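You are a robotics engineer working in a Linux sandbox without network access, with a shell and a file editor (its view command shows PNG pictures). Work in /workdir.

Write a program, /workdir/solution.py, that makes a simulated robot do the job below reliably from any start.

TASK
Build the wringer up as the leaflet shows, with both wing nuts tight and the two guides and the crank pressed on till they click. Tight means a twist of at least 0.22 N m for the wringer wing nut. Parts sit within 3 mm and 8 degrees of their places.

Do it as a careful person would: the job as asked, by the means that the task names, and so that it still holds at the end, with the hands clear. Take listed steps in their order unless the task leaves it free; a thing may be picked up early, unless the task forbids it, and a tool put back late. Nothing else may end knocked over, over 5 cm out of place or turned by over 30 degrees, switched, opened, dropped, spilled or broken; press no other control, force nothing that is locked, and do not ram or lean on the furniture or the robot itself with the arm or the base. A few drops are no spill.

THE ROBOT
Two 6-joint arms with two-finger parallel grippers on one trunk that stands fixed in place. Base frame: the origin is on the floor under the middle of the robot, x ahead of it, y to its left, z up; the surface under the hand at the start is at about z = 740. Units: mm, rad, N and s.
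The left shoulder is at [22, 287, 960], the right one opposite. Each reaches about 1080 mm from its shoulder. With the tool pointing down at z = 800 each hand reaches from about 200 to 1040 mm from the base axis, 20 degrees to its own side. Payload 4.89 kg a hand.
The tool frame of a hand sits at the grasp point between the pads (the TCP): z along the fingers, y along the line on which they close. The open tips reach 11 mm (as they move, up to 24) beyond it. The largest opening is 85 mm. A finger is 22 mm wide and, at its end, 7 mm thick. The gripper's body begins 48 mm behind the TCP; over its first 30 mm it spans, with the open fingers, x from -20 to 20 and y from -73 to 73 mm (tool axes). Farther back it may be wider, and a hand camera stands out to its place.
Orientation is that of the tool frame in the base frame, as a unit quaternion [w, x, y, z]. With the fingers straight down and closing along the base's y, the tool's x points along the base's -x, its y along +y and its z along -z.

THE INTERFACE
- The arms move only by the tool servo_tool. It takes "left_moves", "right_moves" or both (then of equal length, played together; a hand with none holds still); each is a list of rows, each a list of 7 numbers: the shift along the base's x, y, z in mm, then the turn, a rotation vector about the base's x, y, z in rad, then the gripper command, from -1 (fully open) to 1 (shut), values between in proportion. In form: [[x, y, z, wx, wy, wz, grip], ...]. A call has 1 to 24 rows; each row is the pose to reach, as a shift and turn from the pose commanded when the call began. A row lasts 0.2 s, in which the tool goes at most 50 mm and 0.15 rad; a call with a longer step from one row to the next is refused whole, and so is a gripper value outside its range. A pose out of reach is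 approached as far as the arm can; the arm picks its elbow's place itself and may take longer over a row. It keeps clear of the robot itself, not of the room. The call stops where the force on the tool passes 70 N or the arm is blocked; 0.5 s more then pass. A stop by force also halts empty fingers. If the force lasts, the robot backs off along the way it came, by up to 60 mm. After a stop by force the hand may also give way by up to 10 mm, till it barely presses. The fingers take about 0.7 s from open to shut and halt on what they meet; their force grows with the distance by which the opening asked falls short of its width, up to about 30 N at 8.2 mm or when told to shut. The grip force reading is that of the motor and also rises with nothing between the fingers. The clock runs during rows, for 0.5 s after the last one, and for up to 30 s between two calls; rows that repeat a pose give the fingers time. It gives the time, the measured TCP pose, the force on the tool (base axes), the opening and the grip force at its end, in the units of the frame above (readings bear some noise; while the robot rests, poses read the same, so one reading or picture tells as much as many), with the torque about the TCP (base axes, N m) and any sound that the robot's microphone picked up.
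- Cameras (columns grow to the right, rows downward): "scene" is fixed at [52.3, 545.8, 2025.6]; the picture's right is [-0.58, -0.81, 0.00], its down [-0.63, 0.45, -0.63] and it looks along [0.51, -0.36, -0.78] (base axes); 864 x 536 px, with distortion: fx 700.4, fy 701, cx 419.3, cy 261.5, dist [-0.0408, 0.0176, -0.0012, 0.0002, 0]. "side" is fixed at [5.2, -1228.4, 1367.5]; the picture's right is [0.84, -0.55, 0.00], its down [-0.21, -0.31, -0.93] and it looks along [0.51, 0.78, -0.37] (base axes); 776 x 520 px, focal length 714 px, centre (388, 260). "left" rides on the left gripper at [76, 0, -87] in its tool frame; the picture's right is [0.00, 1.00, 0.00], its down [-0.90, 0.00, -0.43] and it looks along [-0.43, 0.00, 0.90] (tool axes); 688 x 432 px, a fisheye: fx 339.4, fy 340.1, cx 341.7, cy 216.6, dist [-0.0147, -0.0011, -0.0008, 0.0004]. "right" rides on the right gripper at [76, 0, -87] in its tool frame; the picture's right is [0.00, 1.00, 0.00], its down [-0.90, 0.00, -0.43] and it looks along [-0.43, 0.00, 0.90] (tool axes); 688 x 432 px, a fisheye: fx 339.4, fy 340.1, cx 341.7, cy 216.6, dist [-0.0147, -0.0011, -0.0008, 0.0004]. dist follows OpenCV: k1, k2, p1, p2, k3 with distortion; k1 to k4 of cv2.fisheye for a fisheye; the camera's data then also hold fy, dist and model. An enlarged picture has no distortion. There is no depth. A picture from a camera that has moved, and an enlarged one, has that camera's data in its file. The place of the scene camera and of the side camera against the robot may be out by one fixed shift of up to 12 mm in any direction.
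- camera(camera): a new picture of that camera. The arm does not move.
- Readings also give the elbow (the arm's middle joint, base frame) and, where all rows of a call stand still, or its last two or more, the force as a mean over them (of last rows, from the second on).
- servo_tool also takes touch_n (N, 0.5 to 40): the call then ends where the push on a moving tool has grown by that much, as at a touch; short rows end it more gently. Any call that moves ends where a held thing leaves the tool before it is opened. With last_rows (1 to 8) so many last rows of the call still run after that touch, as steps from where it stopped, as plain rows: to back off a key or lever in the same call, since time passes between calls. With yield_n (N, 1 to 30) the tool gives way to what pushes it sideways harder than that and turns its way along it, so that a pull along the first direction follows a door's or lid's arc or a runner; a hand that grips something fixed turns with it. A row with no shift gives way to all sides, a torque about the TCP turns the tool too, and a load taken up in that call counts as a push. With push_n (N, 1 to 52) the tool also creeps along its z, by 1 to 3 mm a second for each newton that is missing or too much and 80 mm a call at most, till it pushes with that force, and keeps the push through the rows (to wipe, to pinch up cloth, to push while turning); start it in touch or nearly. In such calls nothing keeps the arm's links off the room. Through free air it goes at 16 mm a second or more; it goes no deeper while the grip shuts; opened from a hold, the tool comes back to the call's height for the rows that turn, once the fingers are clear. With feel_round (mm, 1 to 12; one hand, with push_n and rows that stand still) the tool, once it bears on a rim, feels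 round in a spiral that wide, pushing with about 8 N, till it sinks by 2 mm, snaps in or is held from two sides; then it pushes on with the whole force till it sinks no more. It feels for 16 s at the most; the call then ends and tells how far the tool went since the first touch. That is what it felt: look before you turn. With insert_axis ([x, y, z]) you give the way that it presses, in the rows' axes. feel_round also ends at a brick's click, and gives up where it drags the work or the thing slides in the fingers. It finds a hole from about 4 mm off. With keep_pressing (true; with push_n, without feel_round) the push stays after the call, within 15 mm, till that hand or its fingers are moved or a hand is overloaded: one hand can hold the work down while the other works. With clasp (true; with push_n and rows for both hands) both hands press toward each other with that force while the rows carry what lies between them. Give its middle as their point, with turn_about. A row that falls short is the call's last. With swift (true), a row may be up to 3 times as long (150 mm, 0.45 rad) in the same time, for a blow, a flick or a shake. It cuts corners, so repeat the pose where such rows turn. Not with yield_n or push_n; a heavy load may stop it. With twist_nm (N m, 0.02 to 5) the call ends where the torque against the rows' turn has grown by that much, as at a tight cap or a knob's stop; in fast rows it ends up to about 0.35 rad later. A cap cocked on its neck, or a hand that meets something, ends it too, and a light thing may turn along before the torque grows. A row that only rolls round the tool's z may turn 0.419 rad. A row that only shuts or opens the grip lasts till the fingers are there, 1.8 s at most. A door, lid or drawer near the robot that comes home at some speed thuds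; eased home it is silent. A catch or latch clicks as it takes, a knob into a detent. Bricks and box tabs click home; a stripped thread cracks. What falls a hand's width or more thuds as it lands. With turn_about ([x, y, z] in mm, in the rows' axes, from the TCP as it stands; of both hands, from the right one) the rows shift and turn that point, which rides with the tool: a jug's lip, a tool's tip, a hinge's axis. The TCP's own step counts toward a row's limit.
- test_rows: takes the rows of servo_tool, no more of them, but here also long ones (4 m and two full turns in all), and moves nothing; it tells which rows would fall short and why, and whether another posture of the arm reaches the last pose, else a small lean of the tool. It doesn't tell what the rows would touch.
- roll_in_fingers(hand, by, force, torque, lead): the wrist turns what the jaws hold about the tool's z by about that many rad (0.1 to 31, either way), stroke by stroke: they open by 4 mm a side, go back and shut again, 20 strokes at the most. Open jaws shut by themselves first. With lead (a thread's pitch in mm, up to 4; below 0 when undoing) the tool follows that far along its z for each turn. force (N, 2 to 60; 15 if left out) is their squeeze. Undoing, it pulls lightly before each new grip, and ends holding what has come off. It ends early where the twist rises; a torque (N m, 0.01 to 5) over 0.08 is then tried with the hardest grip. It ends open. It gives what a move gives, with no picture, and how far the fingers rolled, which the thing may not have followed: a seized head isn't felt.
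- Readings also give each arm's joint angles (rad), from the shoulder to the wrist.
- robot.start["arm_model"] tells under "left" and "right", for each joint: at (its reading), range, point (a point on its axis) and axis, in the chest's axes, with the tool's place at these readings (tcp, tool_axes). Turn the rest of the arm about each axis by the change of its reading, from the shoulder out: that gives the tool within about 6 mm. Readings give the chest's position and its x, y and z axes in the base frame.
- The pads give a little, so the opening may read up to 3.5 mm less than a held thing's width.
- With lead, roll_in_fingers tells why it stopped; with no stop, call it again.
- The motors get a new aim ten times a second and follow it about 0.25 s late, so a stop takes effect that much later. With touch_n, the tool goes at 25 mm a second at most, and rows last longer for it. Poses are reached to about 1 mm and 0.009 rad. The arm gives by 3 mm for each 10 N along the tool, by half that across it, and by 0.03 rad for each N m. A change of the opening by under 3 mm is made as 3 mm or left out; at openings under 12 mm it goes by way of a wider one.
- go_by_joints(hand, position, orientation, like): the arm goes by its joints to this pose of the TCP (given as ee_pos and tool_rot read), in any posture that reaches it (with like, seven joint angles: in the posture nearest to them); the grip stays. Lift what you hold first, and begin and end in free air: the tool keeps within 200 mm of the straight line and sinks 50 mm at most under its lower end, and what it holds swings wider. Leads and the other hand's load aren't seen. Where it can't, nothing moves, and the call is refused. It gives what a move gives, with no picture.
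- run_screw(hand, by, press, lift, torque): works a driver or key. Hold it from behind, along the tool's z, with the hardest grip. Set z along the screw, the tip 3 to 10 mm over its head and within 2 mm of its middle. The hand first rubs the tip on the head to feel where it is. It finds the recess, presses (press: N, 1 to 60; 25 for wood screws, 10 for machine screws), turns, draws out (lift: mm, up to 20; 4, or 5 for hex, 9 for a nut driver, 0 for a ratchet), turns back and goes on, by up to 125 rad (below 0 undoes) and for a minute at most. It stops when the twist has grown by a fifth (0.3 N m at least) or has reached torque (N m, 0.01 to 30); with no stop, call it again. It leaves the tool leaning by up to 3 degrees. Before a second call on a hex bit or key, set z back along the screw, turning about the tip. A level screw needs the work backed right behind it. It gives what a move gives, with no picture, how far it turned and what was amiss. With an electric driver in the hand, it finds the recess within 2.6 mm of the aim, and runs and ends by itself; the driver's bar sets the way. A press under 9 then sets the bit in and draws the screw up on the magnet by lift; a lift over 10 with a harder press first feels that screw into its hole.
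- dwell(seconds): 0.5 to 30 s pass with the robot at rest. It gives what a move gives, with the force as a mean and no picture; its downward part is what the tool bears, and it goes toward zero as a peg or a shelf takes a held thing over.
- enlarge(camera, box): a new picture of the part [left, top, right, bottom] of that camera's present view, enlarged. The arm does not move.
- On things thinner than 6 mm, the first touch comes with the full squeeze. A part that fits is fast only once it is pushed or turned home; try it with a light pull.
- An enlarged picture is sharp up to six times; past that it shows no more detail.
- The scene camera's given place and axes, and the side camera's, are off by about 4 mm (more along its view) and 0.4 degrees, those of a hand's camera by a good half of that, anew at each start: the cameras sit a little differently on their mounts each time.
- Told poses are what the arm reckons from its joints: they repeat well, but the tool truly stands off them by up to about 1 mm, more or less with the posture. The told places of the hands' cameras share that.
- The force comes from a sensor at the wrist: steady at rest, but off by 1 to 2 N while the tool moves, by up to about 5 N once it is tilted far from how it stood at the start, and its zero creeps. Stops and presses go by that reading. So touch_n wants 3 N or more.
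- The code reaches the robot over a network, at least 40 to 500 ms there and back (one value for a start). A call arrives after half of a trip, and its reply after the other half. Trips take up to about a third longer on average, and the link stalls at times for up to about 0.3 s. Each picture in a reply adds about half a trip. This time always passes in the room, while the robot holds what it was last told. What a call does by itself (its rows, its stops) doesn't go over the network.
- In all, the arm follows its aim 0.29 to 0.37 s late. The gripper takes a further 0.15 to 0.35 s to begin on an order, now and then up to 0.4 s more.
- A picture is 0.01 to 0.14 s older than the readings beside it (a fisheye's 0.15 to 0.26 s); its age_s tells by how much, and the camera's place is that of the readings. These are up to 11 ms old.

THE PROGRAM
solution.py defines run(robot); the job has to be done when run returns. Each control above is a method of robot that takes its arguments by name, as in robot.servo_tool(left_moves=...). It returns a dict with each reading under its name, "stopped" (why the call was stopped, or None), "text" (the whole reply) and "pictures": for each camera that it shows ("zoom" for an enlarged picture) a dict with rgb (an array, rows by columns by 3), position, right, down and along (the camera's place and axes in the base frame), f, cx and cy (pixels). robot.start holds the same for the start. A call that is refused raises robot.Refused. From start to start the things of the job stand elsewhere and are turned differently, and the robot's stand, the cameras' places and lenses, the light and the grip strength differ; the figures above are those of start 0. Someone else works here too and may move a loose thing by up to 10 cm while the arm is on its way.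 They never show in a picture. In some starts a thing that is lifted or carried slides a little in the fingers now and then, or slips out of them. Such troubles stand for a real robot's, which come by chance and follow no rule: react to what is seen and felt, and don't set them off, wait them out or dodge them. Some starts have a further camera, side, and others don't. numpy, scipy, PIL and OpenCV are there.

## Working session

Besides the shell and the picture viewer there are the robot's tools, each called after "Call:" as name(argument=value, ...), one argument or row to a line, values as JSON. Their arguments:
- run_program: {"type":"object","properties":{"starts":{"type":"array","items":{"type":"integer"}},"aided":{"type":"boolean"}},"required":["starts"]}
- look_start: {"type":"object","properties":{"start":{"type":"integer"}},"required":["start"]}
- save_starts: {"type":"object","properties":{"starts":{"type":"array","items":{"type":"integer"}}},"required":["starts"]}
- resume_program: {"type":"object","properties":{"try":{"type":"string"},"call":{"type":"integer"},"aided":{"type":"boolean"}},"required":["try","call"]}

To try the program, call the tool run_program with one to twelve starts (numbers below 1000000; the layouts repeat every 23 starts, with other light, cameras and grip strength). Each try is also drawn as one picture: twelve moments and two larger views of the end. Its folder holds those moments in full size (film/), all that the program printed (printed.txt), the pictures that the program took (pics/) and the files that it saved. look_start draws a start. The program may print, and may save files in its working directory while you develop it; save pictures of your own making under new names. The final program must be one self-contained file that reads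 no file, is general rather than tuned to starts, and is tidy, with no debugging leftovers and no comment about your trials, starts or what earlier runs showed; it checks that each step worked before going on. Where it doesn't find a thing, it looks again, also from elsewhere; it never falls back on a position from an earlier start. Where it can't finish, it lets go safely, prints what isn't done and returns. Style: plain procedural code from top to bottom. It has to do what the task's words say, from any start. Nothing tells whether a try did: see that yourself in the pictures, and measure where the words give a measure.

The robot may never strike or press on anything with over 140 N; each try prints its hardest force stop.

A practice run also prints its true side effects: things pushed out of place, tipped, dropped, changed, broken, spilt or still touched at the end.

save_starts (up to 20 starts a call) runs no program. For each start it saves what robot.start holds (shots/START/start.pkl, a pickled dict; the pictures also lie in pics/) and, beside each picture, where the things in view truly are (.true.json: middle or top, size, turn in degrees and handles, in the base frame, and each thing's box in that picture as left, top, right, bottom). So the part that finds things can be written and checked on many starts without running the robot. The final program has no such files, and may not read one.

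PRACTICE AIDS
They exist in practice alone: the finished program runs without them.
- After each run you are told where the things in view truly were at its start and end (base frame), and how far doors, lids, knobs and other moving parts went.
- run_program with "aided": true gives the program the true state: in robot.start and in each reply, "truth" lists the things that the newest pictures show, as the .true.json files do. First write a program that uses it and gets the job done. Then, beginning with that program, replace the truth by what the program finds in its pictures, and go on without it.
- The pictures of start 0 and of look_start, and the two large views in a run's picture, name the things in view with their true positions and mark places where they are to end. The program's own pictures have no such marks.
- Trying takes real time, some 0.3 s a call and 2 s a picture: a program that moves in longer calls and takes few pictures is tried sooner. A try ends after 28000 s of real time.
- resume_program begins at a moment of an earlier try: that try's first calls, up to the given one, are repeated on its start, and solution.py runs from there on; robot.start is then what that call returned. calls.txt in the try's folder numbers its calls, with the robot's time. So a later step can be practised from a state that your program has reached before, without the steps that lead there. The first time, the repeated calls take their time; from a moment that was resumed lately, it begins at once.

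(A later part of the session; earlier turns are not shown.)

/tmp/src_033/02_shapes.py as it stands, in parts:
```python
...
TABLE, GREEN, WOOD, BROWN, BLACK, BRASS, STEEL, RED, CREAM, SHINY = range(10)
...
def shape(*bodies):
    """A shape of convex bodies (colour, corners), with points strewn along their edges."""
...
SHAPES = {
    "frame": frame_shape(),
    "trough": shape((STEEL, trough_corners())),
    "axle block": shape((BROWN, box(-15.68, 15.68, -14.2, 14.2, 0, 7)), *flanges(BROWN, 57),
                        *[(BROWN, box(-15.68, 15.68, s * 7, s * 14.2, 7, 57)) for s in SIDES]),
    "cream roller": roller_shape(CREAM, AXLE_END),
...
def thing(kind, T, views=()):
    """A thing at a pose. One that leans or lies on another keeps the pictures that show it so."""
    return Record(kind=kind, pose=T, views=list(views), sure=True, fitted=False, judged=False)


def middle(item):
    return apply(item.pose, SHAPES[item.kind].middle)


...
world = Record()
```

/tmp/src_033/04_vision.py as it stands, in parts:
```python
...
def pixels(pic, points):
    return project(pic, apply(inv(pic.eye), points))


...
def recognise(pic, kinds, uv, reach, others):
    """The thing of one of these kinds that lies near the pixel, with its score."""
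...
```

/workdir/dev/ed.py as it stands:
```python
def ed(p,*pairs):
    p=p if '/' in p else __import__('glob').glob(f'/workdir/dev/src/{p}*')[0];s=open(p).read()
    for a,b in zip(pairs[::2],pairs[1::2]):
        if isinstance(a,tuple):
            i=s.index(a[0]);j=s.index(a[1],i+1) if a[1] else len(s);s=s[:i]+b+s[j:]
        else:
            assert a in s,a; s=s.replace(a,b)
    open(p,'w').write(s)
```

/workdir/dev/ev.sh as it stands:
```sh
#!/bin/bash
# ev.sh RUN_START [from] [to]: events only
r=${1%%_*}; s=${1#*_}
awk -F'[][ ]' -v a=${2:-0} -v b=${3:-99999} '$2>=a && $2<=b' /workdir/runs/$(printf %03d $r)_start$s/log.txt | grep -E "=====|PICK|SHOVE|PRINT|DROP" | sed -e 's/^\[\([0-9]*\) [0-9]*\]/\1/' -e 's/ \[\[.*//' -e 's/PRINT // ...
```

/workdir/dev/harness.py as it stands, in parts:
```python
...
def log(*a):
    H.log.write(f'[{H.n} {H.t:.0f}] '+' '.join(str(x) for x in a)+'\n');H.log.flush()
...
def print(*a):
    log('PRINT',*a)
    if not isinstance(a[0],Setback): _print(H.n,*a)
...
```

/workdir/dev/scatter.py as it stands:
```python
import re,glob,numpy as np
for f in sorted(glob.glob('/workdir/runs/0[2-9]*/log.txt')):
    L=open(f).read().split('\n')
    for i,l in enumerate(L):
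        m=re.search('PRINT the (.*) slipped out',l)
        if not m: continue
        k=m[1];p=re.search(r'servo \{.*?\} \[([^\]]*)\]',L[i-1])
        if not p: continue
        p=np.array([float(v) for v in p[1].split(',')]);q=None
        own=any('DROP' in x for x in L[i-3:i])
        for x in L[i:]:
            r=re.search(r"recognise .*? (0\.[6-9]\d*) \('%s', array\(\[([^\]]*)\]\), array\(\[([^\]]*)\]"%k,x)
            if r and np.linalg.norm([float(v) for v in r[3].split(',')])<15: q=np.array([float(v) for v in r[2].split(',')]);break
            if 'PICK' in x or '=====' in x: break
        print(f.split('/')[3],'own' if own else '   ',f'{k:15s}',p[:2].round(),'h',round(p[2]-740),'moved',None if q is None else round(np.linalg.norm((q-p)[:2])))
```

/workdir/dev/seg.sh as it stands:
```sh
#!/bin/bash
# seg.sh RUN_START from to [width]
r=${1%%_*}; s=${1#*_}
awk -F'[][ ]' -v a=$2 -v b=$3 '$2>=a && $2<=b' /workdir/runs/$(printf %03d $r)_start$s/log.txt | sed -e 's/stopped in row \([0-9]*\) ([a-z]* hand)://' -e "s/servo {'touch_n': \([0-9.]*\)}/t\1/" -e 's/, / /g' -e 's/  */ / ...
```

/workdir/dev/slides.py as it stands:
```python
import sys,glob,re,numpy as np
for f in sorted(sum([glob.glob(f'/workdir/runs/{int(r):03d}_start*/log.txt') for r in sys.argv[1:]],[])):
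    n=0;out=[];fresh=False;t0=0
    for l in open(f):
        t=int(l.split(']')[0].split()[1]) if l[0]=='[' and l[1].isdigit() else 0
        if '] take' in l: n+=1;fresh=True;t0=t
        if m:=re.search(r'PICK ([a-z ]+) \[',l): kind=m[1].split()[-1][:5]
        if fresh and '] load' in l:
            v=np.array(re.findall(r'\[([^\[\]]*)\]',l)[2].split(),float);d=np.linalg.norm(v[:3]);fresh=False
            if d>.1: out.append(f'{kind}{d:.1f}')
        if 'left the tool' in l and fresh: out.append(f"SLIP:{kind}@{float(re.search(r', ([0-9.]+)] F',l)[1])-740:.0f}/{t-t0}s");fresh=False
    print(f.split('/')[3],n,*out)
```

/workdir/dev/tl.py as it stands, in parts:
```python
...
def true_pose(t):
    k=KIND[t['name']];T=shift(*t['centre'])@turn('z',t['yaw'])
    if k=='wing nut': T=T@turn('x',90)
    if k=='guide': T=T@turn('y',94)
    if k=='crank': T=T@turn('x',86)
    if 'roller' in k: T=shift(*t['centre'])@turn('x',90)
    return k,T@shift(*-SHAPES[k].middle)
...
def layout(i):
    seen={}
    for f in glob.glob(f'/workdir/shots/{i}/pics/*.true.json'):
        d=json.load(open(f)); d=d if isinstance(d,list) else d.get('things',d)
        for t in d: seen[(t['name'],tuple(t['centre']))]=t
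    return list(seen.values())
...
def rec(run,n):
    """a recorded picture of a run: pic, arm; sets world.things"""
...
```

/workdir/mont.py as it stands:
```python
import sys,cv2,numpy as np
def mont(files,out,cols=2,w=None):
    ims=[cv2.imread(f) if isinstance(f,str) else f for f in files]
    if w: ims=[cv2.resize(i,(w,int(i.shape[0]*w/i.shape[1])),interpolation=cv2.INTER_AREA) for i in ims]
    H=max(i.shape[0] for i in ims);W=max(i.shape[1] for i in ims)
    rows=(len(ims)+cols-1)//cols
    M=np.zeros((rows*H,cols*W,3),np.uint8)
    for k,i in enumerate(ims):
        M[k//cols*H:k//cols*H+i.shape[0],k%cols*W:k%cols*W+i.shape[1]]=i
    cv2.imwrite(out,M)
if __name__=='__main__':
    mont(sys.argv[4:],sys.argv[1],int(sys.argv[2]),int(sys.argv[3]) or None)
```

```bash
cd /workdir; dev/ev.sh 34_121 | head -14;  dev/ev.sh 34_117 | head -30; echo; dev/ev.sh 34_115
```

```text
79 ===== 0 trough
79 PICK trough [678 -242 752] right 0.5 k 0
90 DROP trough [823 -167 1010]
91 the trough slipped out of the fingers
107 PICK spring [649 -375 756] right 4.0 k 0
114 the spring is not where it was
119 PICK spring [611 -287 756] right 4.2 k 0
137 PICK guide [698 -419 751] right 5.1 k 0
156 PICK pressure block [637 -434 761] right 5.2 k 0
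175 PICK pressure block [750 -375 761] right 4.8 k 0
191 PICK pressure block [750 -375 761] right 4.8 k 0
207 PICK pressure block [750 -375 761] right 5.0 k 0
223 PICK pressure block [750 -375 761] right 4.8 k 0
239 PICK pressure block [750 -375 761] right 5.0 k 0
76 ===== 0 trough
76 SHOVE feed board [1030 87 746] left 9.0 [0 84 0] 0
94 PICK trough [683 79 752] right 0.4 k 0
108 DROP trough [795 26 1036]
109 the trough slipped out of the fingers
132 PICK trough [709 -59 752] right 0.4 k 0
152 ===== 1 axle block
152 PICK axle block [718 -336 768] left 5.9 k 0
175 ===== 2 axle block
175 PICK axle block [736 -487 768] right 2.9 k 0
189 DROP axle block [850 -119 1042]
190 the axle block slipped out of the fingers
255 PICK axle block [797 -51 779] left 22.5 k 0
265 the axle block lies otherwise than planned for
265 PICK pressure block [750 -115 761] right 6.1 k 0
287 PICK crank [875 -202 754] right 8.1 k 0
306 PICK crank [886 -229 773] right 5.2 k 0
323 PICK spring [780 -240 756] right 3.4 k 0
341 PICK spring [765 -230 756] right 3.4 k 0
357 PICK spring [764 -230 756] right 3.4 k 0
373 PICK spring [765 -230 756] right 3.4 k 0
389 PICK spring [765 -230 756] right 3.4 k 0
405 PICK spring [765 -230 756] right 3.4 k 0
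421 PICK spring [764 -230 756] right 3.4 k 0
437 PICK spring [765 -230 756] right 3.4 k 0
453 PICK spring [764 -231 756] right 3.4 k 0
469 PICK spring [765 -230 756] right 3.4 k 0
485 PICK spring [766 -230 756] right 3.4 k 0
501 PICK spring [765 -230 756] right 3.4 k 0
517 PICK spring [765 -230 756] right 3.4 k 0

80 ===== 0 trough
80 SHOVE guide [1088 -179 751] right 8.3 [-0 -54 0] 0
97 PICK guide [1102 -210 751] right 10.5 k 16
117 PICK trough [660 -141 752] right 0.4 k 0
128 DROP trough [732 -125 910]
129 the trough slipped out of the fingers
145 PICK trough [722 -127 767] right 6.0 k 0
155 the fingers did not get the trough
155 PICK trough [723 -127 765] right 6.0 k 0
158 the trough lies otherwise than planned for
158 PICK trough [695 -117 752] right 0.4 k 0
167 DROP trough [695 -117 846]
168 the trough slipped out of the fingers
184 the trough is not where it was
196 PICK trough [693 -118 752] right 0.4 k 0
202 the fingers met something on the way to the trough
202 PICK trough [694 -118 752] right 0.5 k 0
206 the trough lies otherwise than planned for
206 PICK trough [706 -65 752] right 0.4 k 0
225 ===== 1 axle block
225 PICK axle block [736 -374 768] right 4.9 k 0
237 DROP axle block [853 17 1080]
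238 the axle block slipped out of the fingers
258 PICK axle block [624 -443 768] right 4.9 k 0
282 ===== 2 axle block
282 PICK axle block [974 -147 761] right 22.1 k -8
293 DROP axle block [980 -146 863]
294 the axle block slipped out of the fingers
309 PICK axle block [1031 -221 756] right 8.5 k 0
329 PICK axle block [951 -431 768] right 3.0 k 0
348 ===== 3 cream roller
348 PICK cream roller [658 216 766] right 1.1 k 0
359 DROP cream roller [828 -42 1041]
360 the cream roller slipped out of the fingers
375 PICK cream roller [659 -15 766] right 1.1 k 0
386 DROP cream roller [727 -28 941]
387 the cream roller slipped out of the fingers
388 ===== 4 red roller
388 PICK red roller [732 229 766] right 1.2 k 0
401 DROP red roller [753 190 883]
402 the red roller slipped out of the fingers
417 PICK red roller [795 187 760] left 1.5 k 0
427 the red roller lies otherwise than planned for
427 PICK red roller [791 188 760] left 1.7 k 0
440 DROP red roller [825 86 1018]
441 the red roller slipped out of the fingers
448 PICK red roller [831 362 766] left 1.5 k 0
464 DROP red roller [874 173 1015]
465 the red roller slipped out of the fingers
472 PICK red roller [910 150 760] left 9.0 k 0
480 the red roller lies otherwise than planned for
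480 PICK red roller [906 150 760] left 3.1 k 0
490 DROP red roller [886 152 972]
491 the red roller slipped out of the fingers
503 SHOVE red roller [929 121 772] left 1.9 [0 29 0] 85
519 PICK red roller [924 137 760] left 1.9 k 0
529 the red roller lies otherwise than planned for
529 PICK red roller [917 136 766] left 1.6 k 0
539 DROP red roller [914 135 966]
540 the red roller slipped out of the fingers
556 PICK red roller [925 137 766] left 1.8 k 0
565 the red roller lies otherwise than planned for
565 PICK red roller [918 136 771] left 1.6 k 0
583 DROP red roller [910 137 1007]
584 the red roller slipped out of the fingers
600 PICK red roller [918 141 766] left 1.8 k 0
609 the red roller lies otherwise than planned for
609 PICK red roller [911 141 771] left 1.6 k 0
622 DROP red roller [863 33 1026]
623 the red roller slipped out of the fingers
635 PICK red roller [964 226 766] left 3.7 k 0
648 DROP red roller [938 131 892]
649 the red roller slipped out of the fingers
662 PICK red roller [939 128 772] left 2.0 k 0
685 ===== 5 pressure block
685 PICK pressure block [640 -298 761] right 1.8 k 0
707 ===== 6 pressure block
707 PICK pressure block [649 -588 761] right 1.5 k 0
728 ===== 7 spring
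728 PICK spring [838 -505 756] right 1.2 k 0
748 ===== 8 spring
748 PICK spring [736 -609 756] right 0.8 k 0
759 DROP spring [842 -322 952]
760 the spring slipped out of the fingers
778 PICK spring [816 -344 749] right 5.7 k 0
798 PICK spring [770 -369 755] right 0.8 k 0
808 DROP spring [815 -299 976]
809 the spring slipped out of the fingers
822 PICK spring [1072 -400 749] right 5.9 k 0
842 PICK spring [951 -429 755] right 0.8 k 0
852 DROP spring [901 -306 976]
853 the spring slipped out of the fingers
868 the spring is not where it was
873 the spring is not where it was
887 the spring is not where it was
901 the spring is not where it was
914 the spring is not where it was
923 the spring is not where it was
928 PICK spring [902 -290 749] right 9.2 k 0
951 PICK spring [770 -370 756] right 0.8 k 0
969 ===== 9 yoke
969 PICK yoke [855 188 746] left 1.4 k 0
984 DROP yoke [850 -91 1022]
985 the yoke slipped out of the fingers
1004 PICK yoke [741 -96 767] right 7.5 k 0
1023 PICK yoke [649 -107 746] right 0.1 k 0
1032 DROP yoke [821 -100 1035]
1033 the yoke slipped out of the fingers
1175 no yoke can be got at
1175 FAILED 9 yoke
1177 real 2600 cpu 186
```

```bash
cd /workdir
dev/ev.sh 34_110 | grep -v "slipped" | cut -c1-60 | awk '{printf "%s; ", $0}'; echo; dev/seg.sh 34_121 91 107 170; r=runs/034_start96; python3 mont.py pics/m1.png 3 1500 $r/v0143_r.jpg $r/v0145_r.jpg $r/r0054.png $r/r0076.png $r/v0414_r.jpg $r/v0416_m.jpg
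```

```text
79 ===== 0 trough; 79 PICK trough [679 -46 752] left 0.5 k 0; 95 DROP trough [851 52 855]; 97 ===== 1 axle block; 97 PICK axle block [718 -182 768] left 3.0 k 0; 108 DROP axle block [747 -102 1028]; 137 PICK axle block [655 -482 768] right 6.9 k 0; 155 PICK axle block [770 -165 768] left 3.5 k 0; 170 DROP axle block [768 -107 1005]; 181 PICK axle block [706 -54 761] right 16.8 k 0; 192 DROP axle block [739 -93 877]; 200 PICK axle block [693 -177 756] right 8.2 k 0; 219 PICK axle block [771 -184 769] left 3.7 k 0; 242 ===== 2 axle block; 242 PICK axle block [669 -338 756] right 8.1 k 0; 254 DROP axle block [704 -288 839]; 262 PICK axle block [739 -270 763] right 8.5 k 0; 272 the fingers did not get the axle block; 272 PICK axle block [739 -270 763] right 8.5 k 0; 275 the axle block lies otherwise than planned for; 275 PICK axle block [734 -265 761] left 8.3 k 0; 290 DROP axle block [712 -272 830]; 314 PICK axle block [725 -269 761] right 7.6 k 0; 333 PICK axle block [769 -185 768] right 3.0 k 0; 350 ===== 3 cream roller; 350 PICK cream roller [658 366 766] left 1.1 k 0; 373 ===== 4 red roller; 373 PICK red roller [732 380 766] left 1.1 k 0; 395 ===== 5 pressure block; 395 PICK pressure block [685 171 761] left 1.5 k 0; 414 ===== 6 pressure block; 414 PICK pressure block [872 -150 761] right 2.8 k 0; 428 DROP pressure block [857 -155 864]; 442 PICK pressure block [873 -149 761] right 5.3 k 0; 453 DROP pressure block [855 -173 788]; 461 PICK pressure block [844 -211 756] left 14.0 k 0; 471 the pressure block lies otherwise than planned for; 471 PICK pressure block [856 -209 756] right 15.2 k 0; 480 the pressure block lies otherwise than planned for; 480 PICK pressure block [848 -205 756] right 15.2 k 0; 490 DROP pressure block [834 -190 817]; 498 PICK pressure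 block [826 -186 756] right 6.0 k 0; 509 DROP pressure block [856 -188 819]; 517 PICK pressure block [740 -171 756] right 6.5 k 0; 536 PICK pressure block [830 -185 761] right 1.5 k 0; 556 ===== 7 spring; 556 PICK spring [675 -406 756] right 4.8 k 0; 567 DROP spring [829 -185 801]; 574 PICK spring [824 -198 756] left 1.6 k 0; 597 ===== 8 spring; 597 PICK spring [997 -285 756] right 1.2 k 0; 611 DROP spring [980 -257 854]; 626 PICK spring [1017 -283 749] right 6.0 k 0; 637 DROP spring [922 -245 794]; 646 PICK spring [870 -235 749] right 5.7 k 0; 665 PICK spring [830 -185 755] right 1.0 k 0; 682 ===== 9 yoke; 682 PICK yoke [815 341 746] left 0.2 k 0; 697 DROP yoke [848 183 1023]; 704 PICK yoke [847 458 746] left 0.2 k 0; 709 the yoke lies otherwise than planned for; 709 PICK yoke [845 456 757] left 3.9 k 0; 726 PICK yoke [851 436 746] left 0.2 k 0; 735 DROP yoke [861 381 811]; 748 PICK yoke [854 401 746] left 0.2 k 0; 1033 the yoke does not go in; 1038 PICK yoke [854 401 746] left 0.2 k 0; 1339 the yoke does not go in; 1344 PICK yoke [854 401 746] left 0.2 k 0; 1355 DROP yoke [868 176 1025]; 1363 PICK yoke [934 413 754] left 4.1 k 0; 1375 DROP yoke [855 434 811]; 1381 PICK yoke [857 432 746] left 0.2 k 0; 1399 [('dev_run', 2054), ('do', 2080), ('do', 1908), ('<gene; 1399 real 3001 cpu 125; 
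91 servo {} [850.2 -149.6 912.9] F [-1.4 0.2 -0.7] w 0.0 heard: thud
91 PRINT the trough slipped out of the fingers
101 seat trough False 10 0.0 [0.81 0.] true [146.1 92.4 11.9]
105 recognise ['cream roller' 'trough'] 0.71 ('trough' ([702. -240. 752.]) ([-2.2 1.7 -0.1]) ([0. 0. 1.])) 
105 missing []
107 recognise ['trough'] 0.76 ('trough' ([703. -240. 765.]) ([-1.1 1.7 12.5]) ([-0.01 0.49 0.87])) LEAN
107 measure trough 0.83 [1. 0.98] [-4.61 1.1 14.17 5.24 28.79 -0.76] true [-1.1 1.7 12.5]
107 PICK spring [649. -375. 756.] right 4.0 k 0 [[0.0 -0.0 43.0] [0.0 -0.0 -3.0] [0.0 -0.0 -3.0] [0.0 0.0 -1.0]]
```

View /workdir/pics/m1.png

```text
read_image /workdir/pics/m1.png failed: ret.returncode=1, ret.stderr=b'convert: the picture is 4500x3000 pixels; each side may be at most 4096\n'
```

```bash
cd /workdir; dev/seg.sh 34_110 735 790 150
```

```text
735 DROP yoke [861. 381. 811.]
736 PRINT the yoke slipped out of the fingers
745 seat yoke False 9 0.15 [0.94 0.29] true None
748 recognise ['yoke'] 0.99 ('yoke' ([854. 401. 746.]) None ([0. 0. 1.])) 
748 missing []
748 PICK yoke [854. 401. 746.] left 0.2 k 0 [[0.0 -7.0 -86.0] [2.0 -7.0 -76.0]]
754 measure yoke 0.93 [0.81 1.] [-0.03 0.41 0. -0. -0. 0.04] true None
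755 t5 [853.8 403.0 770.5] F [-0.7 0.3 -0.5] w 40.0 
756 measure yoke 0.78 [0.78 1.] [0.41 -1. 0. 0. 0. -0.05] true None
757 t5 [854.2 402.1 766.4] F [-1.0 0.4 -0.3] w 40.0 
758 shut 30.1
759 take 0.89 [-0.25 -0.09 0.12 -0.03 0. -0.04] w 30.1 true [0.5 0.2 0.]
763 load yoke 0.56 [0.66 1.] [0. 0. 0. 0. 0. 0.] w 30.1 F [-0.2 0.8 -3.7] true [0. 0.5 0.9]
764 frame 0.71 [-0.26 0.14 -0.06] [0. -0. -0.05]
766 t6 [850.3 52.0 992.3] F [-0.8 0.4 -2.7] w 30.1 TOUCH
769 t6 [849.8 52.0 992.0] F [-0.6 0.1 -1.8] w 30.1 TOUCH
770 load yoke 0.76 [0.66 1.] [0. 0. 0. 0. 0. 0.] w 30.1 F [-0.6 0.1 -1.8] true [-0.2 -0.1 -0.5]
772 t6 [851.3 52.2 991.7] F [-0.3 0.4 -3.0] w 30.1 TOUCH
775 t6 [850.3 51.4 991.6] F [-0.3 0.7 -1.6] w 30.1 TOUCH
776 load yoke 0.8 [0.66 1.] [0. 0. 0. 0. 0. 0.] w 30.1 F [-0.3 0.7 -1.6] true [0.3 -0.6 -0.9]
778 t6 [850.2 53.3 991.5] F [-0.5 0.7 -2.6] w 30.1 TOUCH
781 t6 [849.9 52.2 991.1] F [-0.7 0.1 -1.8] w 30.1 TOUCH
782 load yoke 0.84 [0.66 1.] [0. 0. 0. 0. 0. 0.] w 30.1 F [-0.7 0.1 -1.8] true [-0.2 0.1 -1.4]
784 t6 [849.8 52.5 990.7] F [-0.8 0.6 -2.8] w 30.1 TOUCH
787 t6 [848.6 52.2 990.7] F [-1.2 0.7 -2.4] w 30.1 TOUCH
788 load yoke 0.81 [0.66 1.] [0. 0. 0. 0. 0. 0.] w 30.1 F [-1.2 0.7 -2.4] true [-0.4 -0.9 -1.8]
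790 t6 [848.0 52.1 990.6] F [-1.0 0.2 -2.9] w 30.1 TOUCH
```

```bash
cd /workdir; r=runs/034_start96; python3 mont.py pics/m1.png 4 420 $r/v0143_r.jpg $r/v0145_r.jpg $r/r0054.png $r/r0076.png $r/v0414_r.jpg $r/v0416_r.jpg runs/034_start110/v0748_r.jpg runs/034_start117/v0265_m.jpg
```

```text
(no output)
```

View /workdir/pics/m1.png

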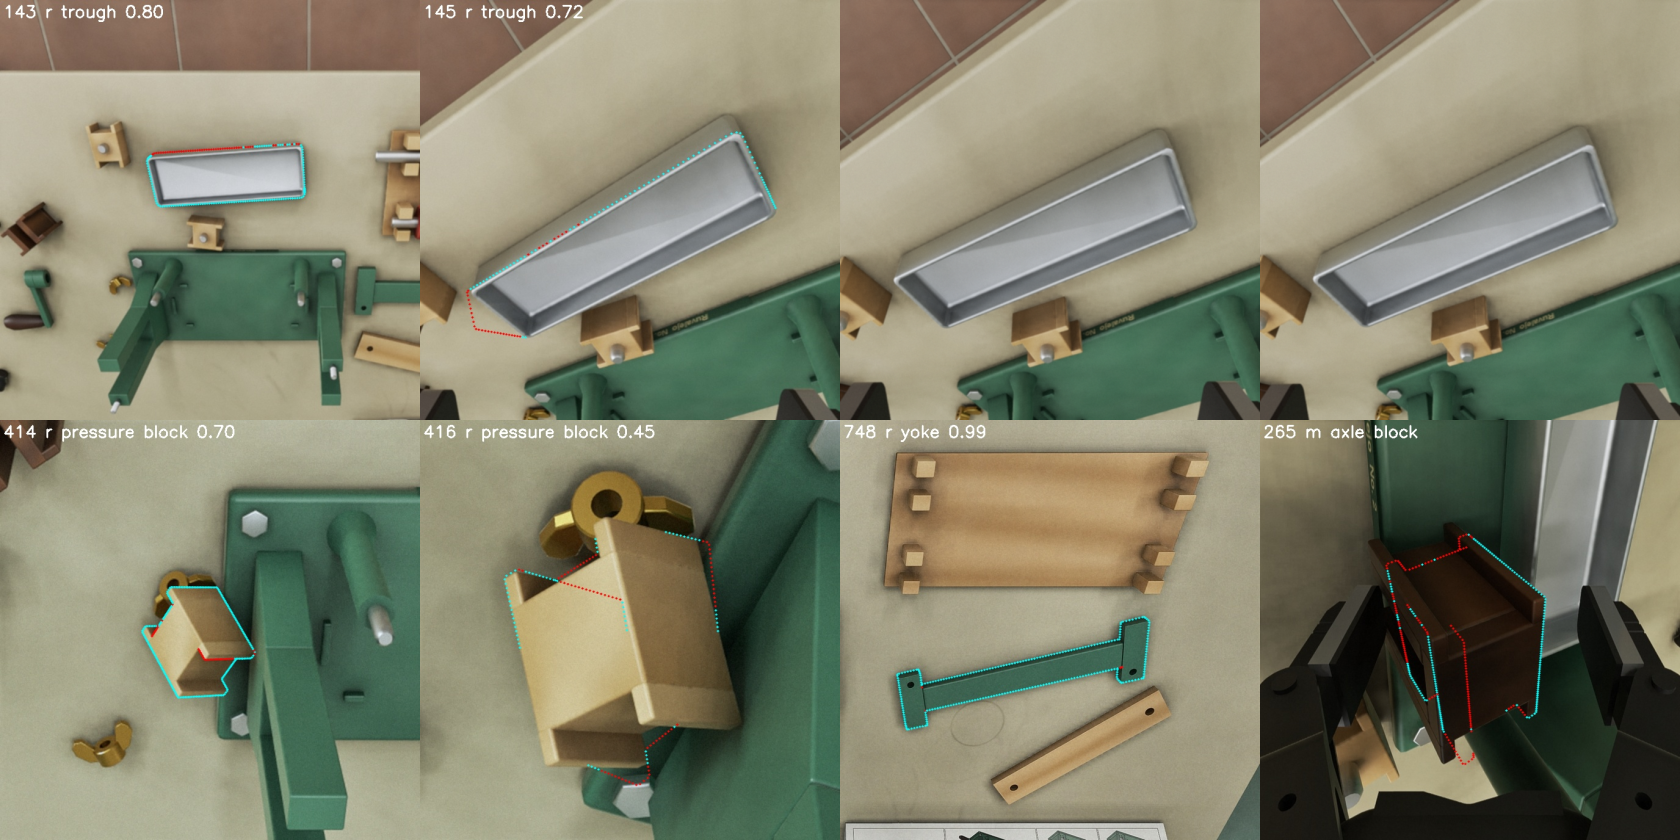

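```bash
cd /workdir
python3 dev/slides.py 34 | grep -v -e t110 -e t115 -e t117 -e t121; python3 dev/scatter.py | grep 034; dev/seg.sh 34_115 386 388; python3 dev/slides.py 24 27 30 | grep SLIP
```

```text
034_start103 25 block3.7
034_start111 24 troug4.8 block1.8 SLIP:yoke@113/3s nut1.2
034_start123 24
034_start96 30 SLIP:troug@99/3s SLIP:block@121/3s SLIP:block@79/3s
034_start99 28 block4.2 yoke3.3 SLIP:guide@102/5s
034_start110 own trough          [850.  52.] h 55 moved None
034_start110 own axle block      [846. 144.] h 338 moved 243
034_start110 own axle block      [790. -19.] h 316 moved 342
034_start110 own yoke            [849. 154.] h 283 moved 305
034_start110 own yoke            [865. 144.] h 283 moved 280
034_start111     yoke            [876. 245.] h 113 moved 29
034_start115 own trough          [ 850. -100.] h 133 moved 128
034_start115 own axle block      [856.  19.] h 284 moved 205
034_start115 own cream roller    [840. -70.] h 302 moved 189
034_start115 own red roller      [831.  56.] h 291 moved 306
034_start115 own red roller      [876. 153.] h 296 moved 34
034_start115 own red roller      [860. 128.] h 305 moved 69
034_start115 own red roller      [904. 127.] h 278 moved 21
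034_start115 own red roller      [904. 129.] h 280 moved 15
034_start115 own red roller      [861.  27.] h 287 moved 229
034_start115 own red roller      [928. 120.] h 181 moved 20
034_start115 own spring          [ 850. -219.] h 311 moved 131
034_start115 own spring          [ 850. -219.] h 259 moved 286
034_start115 own spring          [ 850. -219.] h 260 moved 88
034_start117 own trough          [850.  -0.] h 193 moved 154
034_start117 own axle block      [ 850. -119.] h 283 moved 84
034_start121 own trough          [ 850. -150.] h 173 moved 174
034_start121     pressure block  [ 754. -378.] h 95 moved 6
034_start121     pressure block  [ 758. -380.] h 87 moved None
034_start96     trough          [690.  45.] h 99 moved 10
034_start96     pressure block  [ 728. -113.] h 121 moved 3
034_start96     pressure block  [ 772. -130.] h 79 moved 77
034_start99     guide           [ 793. -192.] h 102 moved 35
386 DROP cream roller [727. -28. 941.]
387 PRINT the cream roller slipped out of the fingers
388 seat cream roller True 1 0.68 [0.63 0.78] true [117.8 -87.7 75.]
388 STATE 4 call 388
388 ===== 4 red roller
388 PICK red roller [732. 229. 766.] right 1.2 k 0 [[6.0 8.0 56.0] [2.0 10.0 80.0]]
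024_start46 11 SLIP:block@111/2s
024_start48 25 block2.8 nut1.3 nut2.8 SLIP:crank@88/2s crank0.8
024_start54 7 block2.5 SLIP:block@152/5s
024_start57 15 SLIP:block@313/5s
024_start62 12 SLIP:nut@93/3s block4.2 SLIP:sprin@93/2s
027_start37 50 nut1.8 yoke5.3 SLIP:block@64/4s SLIP:guide@97/5s
027_start75 5 SLIP:crank@356/10s
030_start103 20 SLIP:block@224/5s SLIP:block@140/9s rolle5.0
030_start104 26 block5.0 rolle5.0 SLIP:board@90/2s
030_start94 27 SLIP:block@105/3s nut1.8 SLIP:guide@110/15s
030_start96 14 SLIP:nut@218/17s troug1.5
```

```bash
cd /workdir/dev; cp -r src /tmp/src_034; cat tl.py | tail -25; cat > /tmp/edit3.py <<'EOF'
import sys; sys.path.insert(0,'/workdir/dev')
from ed import ed
ed('02','if n1 @ n2 < 0.99999 and colour != SHINY:','if n1 @ n2 < 0.99999:',
'''    """A shape of convex bodies (colour, corners), with points strewn along their edges."""''',
'''    """A shape of convex bodies (colour, corners), with points strewn along their edges and within them.

    Shiny bodies mirror what is round them, so they aren't looked for in pictures.
    """''',
'''    within = np.array([(grid @ p[:, :3].T + p[:, 3]).max(1) < -0.5 for p in planes])
''','''    within = [((grid @ p[:, :3].T + p[:, 3]).max(1) < -0.5) & (colour != SHINY) for p, (colour, _) in zip(planes, bodies)]
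''',
'def trough_corners():','def trough_corners(*heights):','for z in (0, 23.8)])','for z in heights])',
'shape((STEEL, trough_corners()))','shape((SHINY, trough_corners(0, 21.8)), (STEEL, trough_corners(22, 23.8)))')
ed('04','''np.flatnonzero((sight * form.face1).sum(1) * (sight * form.face2).sum(1) < 0)''',
'''np.flatnonzero(((sight * form.face1).sum(1) * (sight * form.face2).sum(1) < 0) & (form.colour != SHINY))''')
EOF
python3 /tmp/edit3.py
cat > t22.py <<'EOF'
from tl import *
import re,glob
world.table_z=740;world.surveyed=False
new=SHAPES['trough'];old=shape((STEEL,trough_corners(0,23.8)))
for f in sorted(glob.glob('/workdir/runs/03[34]*/log.txt')):
    o=[]
    for l in open(f):
        if 'shut' in l and o and 'PICK trough' in seen: break
        if 'PICK' in l or not o: seen=l
        m=re.match(r"\[(\d+) \d+\] (recognise \['cream roller', 'trough'\] \S+ \('trough', array\(\[([^\]]*)|measure trough)",l)
        if not m: continue
        st=int(f.split('start')[1].split('/')[0]);t=[thing(*true_pose(t)) for t in layout(st%23) if 'trough' in t['name']][0]
        pic,arm,things=rec(f.split('/')[3],int(m[1]));others=[u for u in things if u.kind!='trough'];r=[]
        for SHAPES['trough'] in (old,new):
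            s,it=recognise(pic,['trough'],pixels(pic,middle(t)),25,others);r.append(f'{s:.2f}/{norm((middle(it)-middle(t))[:2]):.1f}' if it else '-')
        o.append('>'.join(r))
    print(f.split('/')[3][4:],*o[:5],flush=True)
EOF
```

```text
        for a,b in zip(uv,w): cv2.circle(im,(int(a[0]*8),int(a[1]*8)),10,(255,255,0) if b>.2 else (0,0,255),-1,cv2.LINE_AA,3)
    cv2.putText(im,text,(5,30),0,1,(255,255,255),2);return im
def classes(pic):
    cols=np.array([(150,200,200),(0,160,0),(0,128,255),(40,60,140),(0,0,0),(0,255,255),(255,150,0),(0,0,255),(255,255,255),(255,0,255)],np.uint8)
    return cols[np.argmax([likeness(pic.tint,c)*(.9 if c in(STEEL,CREAM) else 1) for c in range(9)]+[np.full(pic.tint.shape[:2],.3)],0)]
def layout(i):
    seen={}
    for f in glob.glob(f'/workdir/shots/{i}/pics/*.true.json'):
        d=json.load(open(f)); d=d if isinstance(d,list) else d.get('things',d)
        for t in d: seen[(t['name'],tuple(t['centre']))]=t
    return list(seen.values())
import pickle
def rundir(run): return glob.glob(f'/workdir/runs/{run:03d}_*')[0] if isinstance(run,int) else f'/workdir/runs/{run[0]:03d}_start{run[1]}'
def rec(run,n):
    """a recorded picture of a run: pic, arm; sets world.things"""
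    d=rundir(run)
    st=sorted(glob.glob(d+'/state*.pkl'))
    if st: vars(world).update(pickle.load(open(st[0],'rb')))
    else: world.table_z=740;world.table=np.array([[500,-1400],[1150,1400]])
    shot,arm,world.things=pickle.load(open(f'{d}/r{n:04d}.pkl','rb'))
    shot['rgb']=cv2.imread(f'{d}/r{n:04d}.png')[:,:,::-1].copy()
    if world.things: world.frame=world.things[0]
    pic=picture(arm,shot);pic.rgb=shot['rgb'];return pic,arm
def recs(run): return [int(f[-8:-4]) for f in sorted(glob.glob(rundir(run)+'/r[0-9]*.pkl'))]
def mm(v): return np.round(v*np.array([1,1,1,57.3,57.3,57.3]),2)
```

```bash
cd /workdir/dev; python3 - <<'EOF'
from ed import ed
ed('./t22.py',"pic,arm,things=rec(f.split('/')[3],int(m[1]));others=[u for u in things","pic,arm=rec((int(f.split('/')[3][:3]),st),int(m[1]));world.surveyed=False;others=[u for u in world.things")
EOF
python3 t22.py
```

```text
start100 0.91/14.7>0.99/1.8 0.90/1.3>0.90/1.3 0.90/1.2>0.90/1.2 0.92/1.2>0.92/1.2
start101 0.77/1.2>1.00/0.7 0.78/0.8>0.87/0.8 1.00/0.4>1.00/0.4 0.91/0.4>0.91/0.4
start102 0.91/2.6>1.00/2.7 1.00/2.0>1.00/2.0 0.76/1.9>0.73/1.9
start105 0.87/2.7>1.00/2.6 0.78/0.7>0.93/1.0 0.99/0.3>0.99/0.3 0.96/0.6>0.96/0.6
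start106 0.67/6.0>1.00/0.5 0.75/0.4>0.88/0.5 0.86/0.3>0.86/0.3 0.77/0.7>0.75/0.7
start109 0.76/2.5>1.00/1.8 0.75/1.1>0.84/1.0 0.99/0.9>1.00/0.9 0.93/0.6>0.94/0.6
start111 0.77/2.1>1.00/2.3 0.99/0.7>0.95/0.8 1.00/0.5>1.00/0.5 0.92/0.5>0.92/0.5
start93 0.73/2.6>1.00/1.0 0.74/1.5>0.95/1.7 1.00/0.2>1.00/0.2 0.94/0.2>0.94/0.2
start99 0.76/0.7>1.00/0.4 0.77/1.2>0.86/1.2 1.00/0.4>1.00/0.4 0.80/0.3>0.77/0.3
start103 0.87/0.7>0.99/0.2 0.76/1.0>0.91/1.0 0.92/0.4>0.92/0.4 0.84/0.6>0.81/0.6
start110 0.82/0.5>1.00/0.7 0.76/1.9>0.92/2.0 0.97/0.6>0.97/0.6 0.84/0.4>0.81/0.4
start111 0.77/1.7>1.00/1.8 0.97/0.7>0.95/1.6 1.00/0.2>1.00/0.2 0.92/0.5>0.92/0.5
start115 0.74/0.2>0.98/0.7 0.76/0.5>0.95/0.4 0.96/0.7>0.96/0.7 0.93/0.9>0.93/0.9
start117 0.71/1.7>0.98/1.8 0.71/1.4>0.87/0.7 0.99/0.8>0.99/0.8 0.98/0.2>0.99/0.2
start121 0.62/1.7>0.98/0.9 0.73/2.4>0.87/0.9 0.94/1.3>0.94/1.3 0.90/0.9>0.90/0.9
start123 0.91/15.3>1.00/2.1 0.93/0.8>0.93/0.8 0.89/1.2>0.89/1.2 0.97/1.4>0.97/1.4
start96 0.65/11.3>0.99/1.9 0.74/1.7>0.86/1.5 0.80/0.5>1.00/0.5 0.65/11.3>0.86/1.3 0.69/4.0>1.00/1.3
start99 0.77/0.8>1.00/0.5 0.78/1.0>0.84/1.1 1.00/0.4>1.00/0.4 0.84/0.7>0.80/0.7
```

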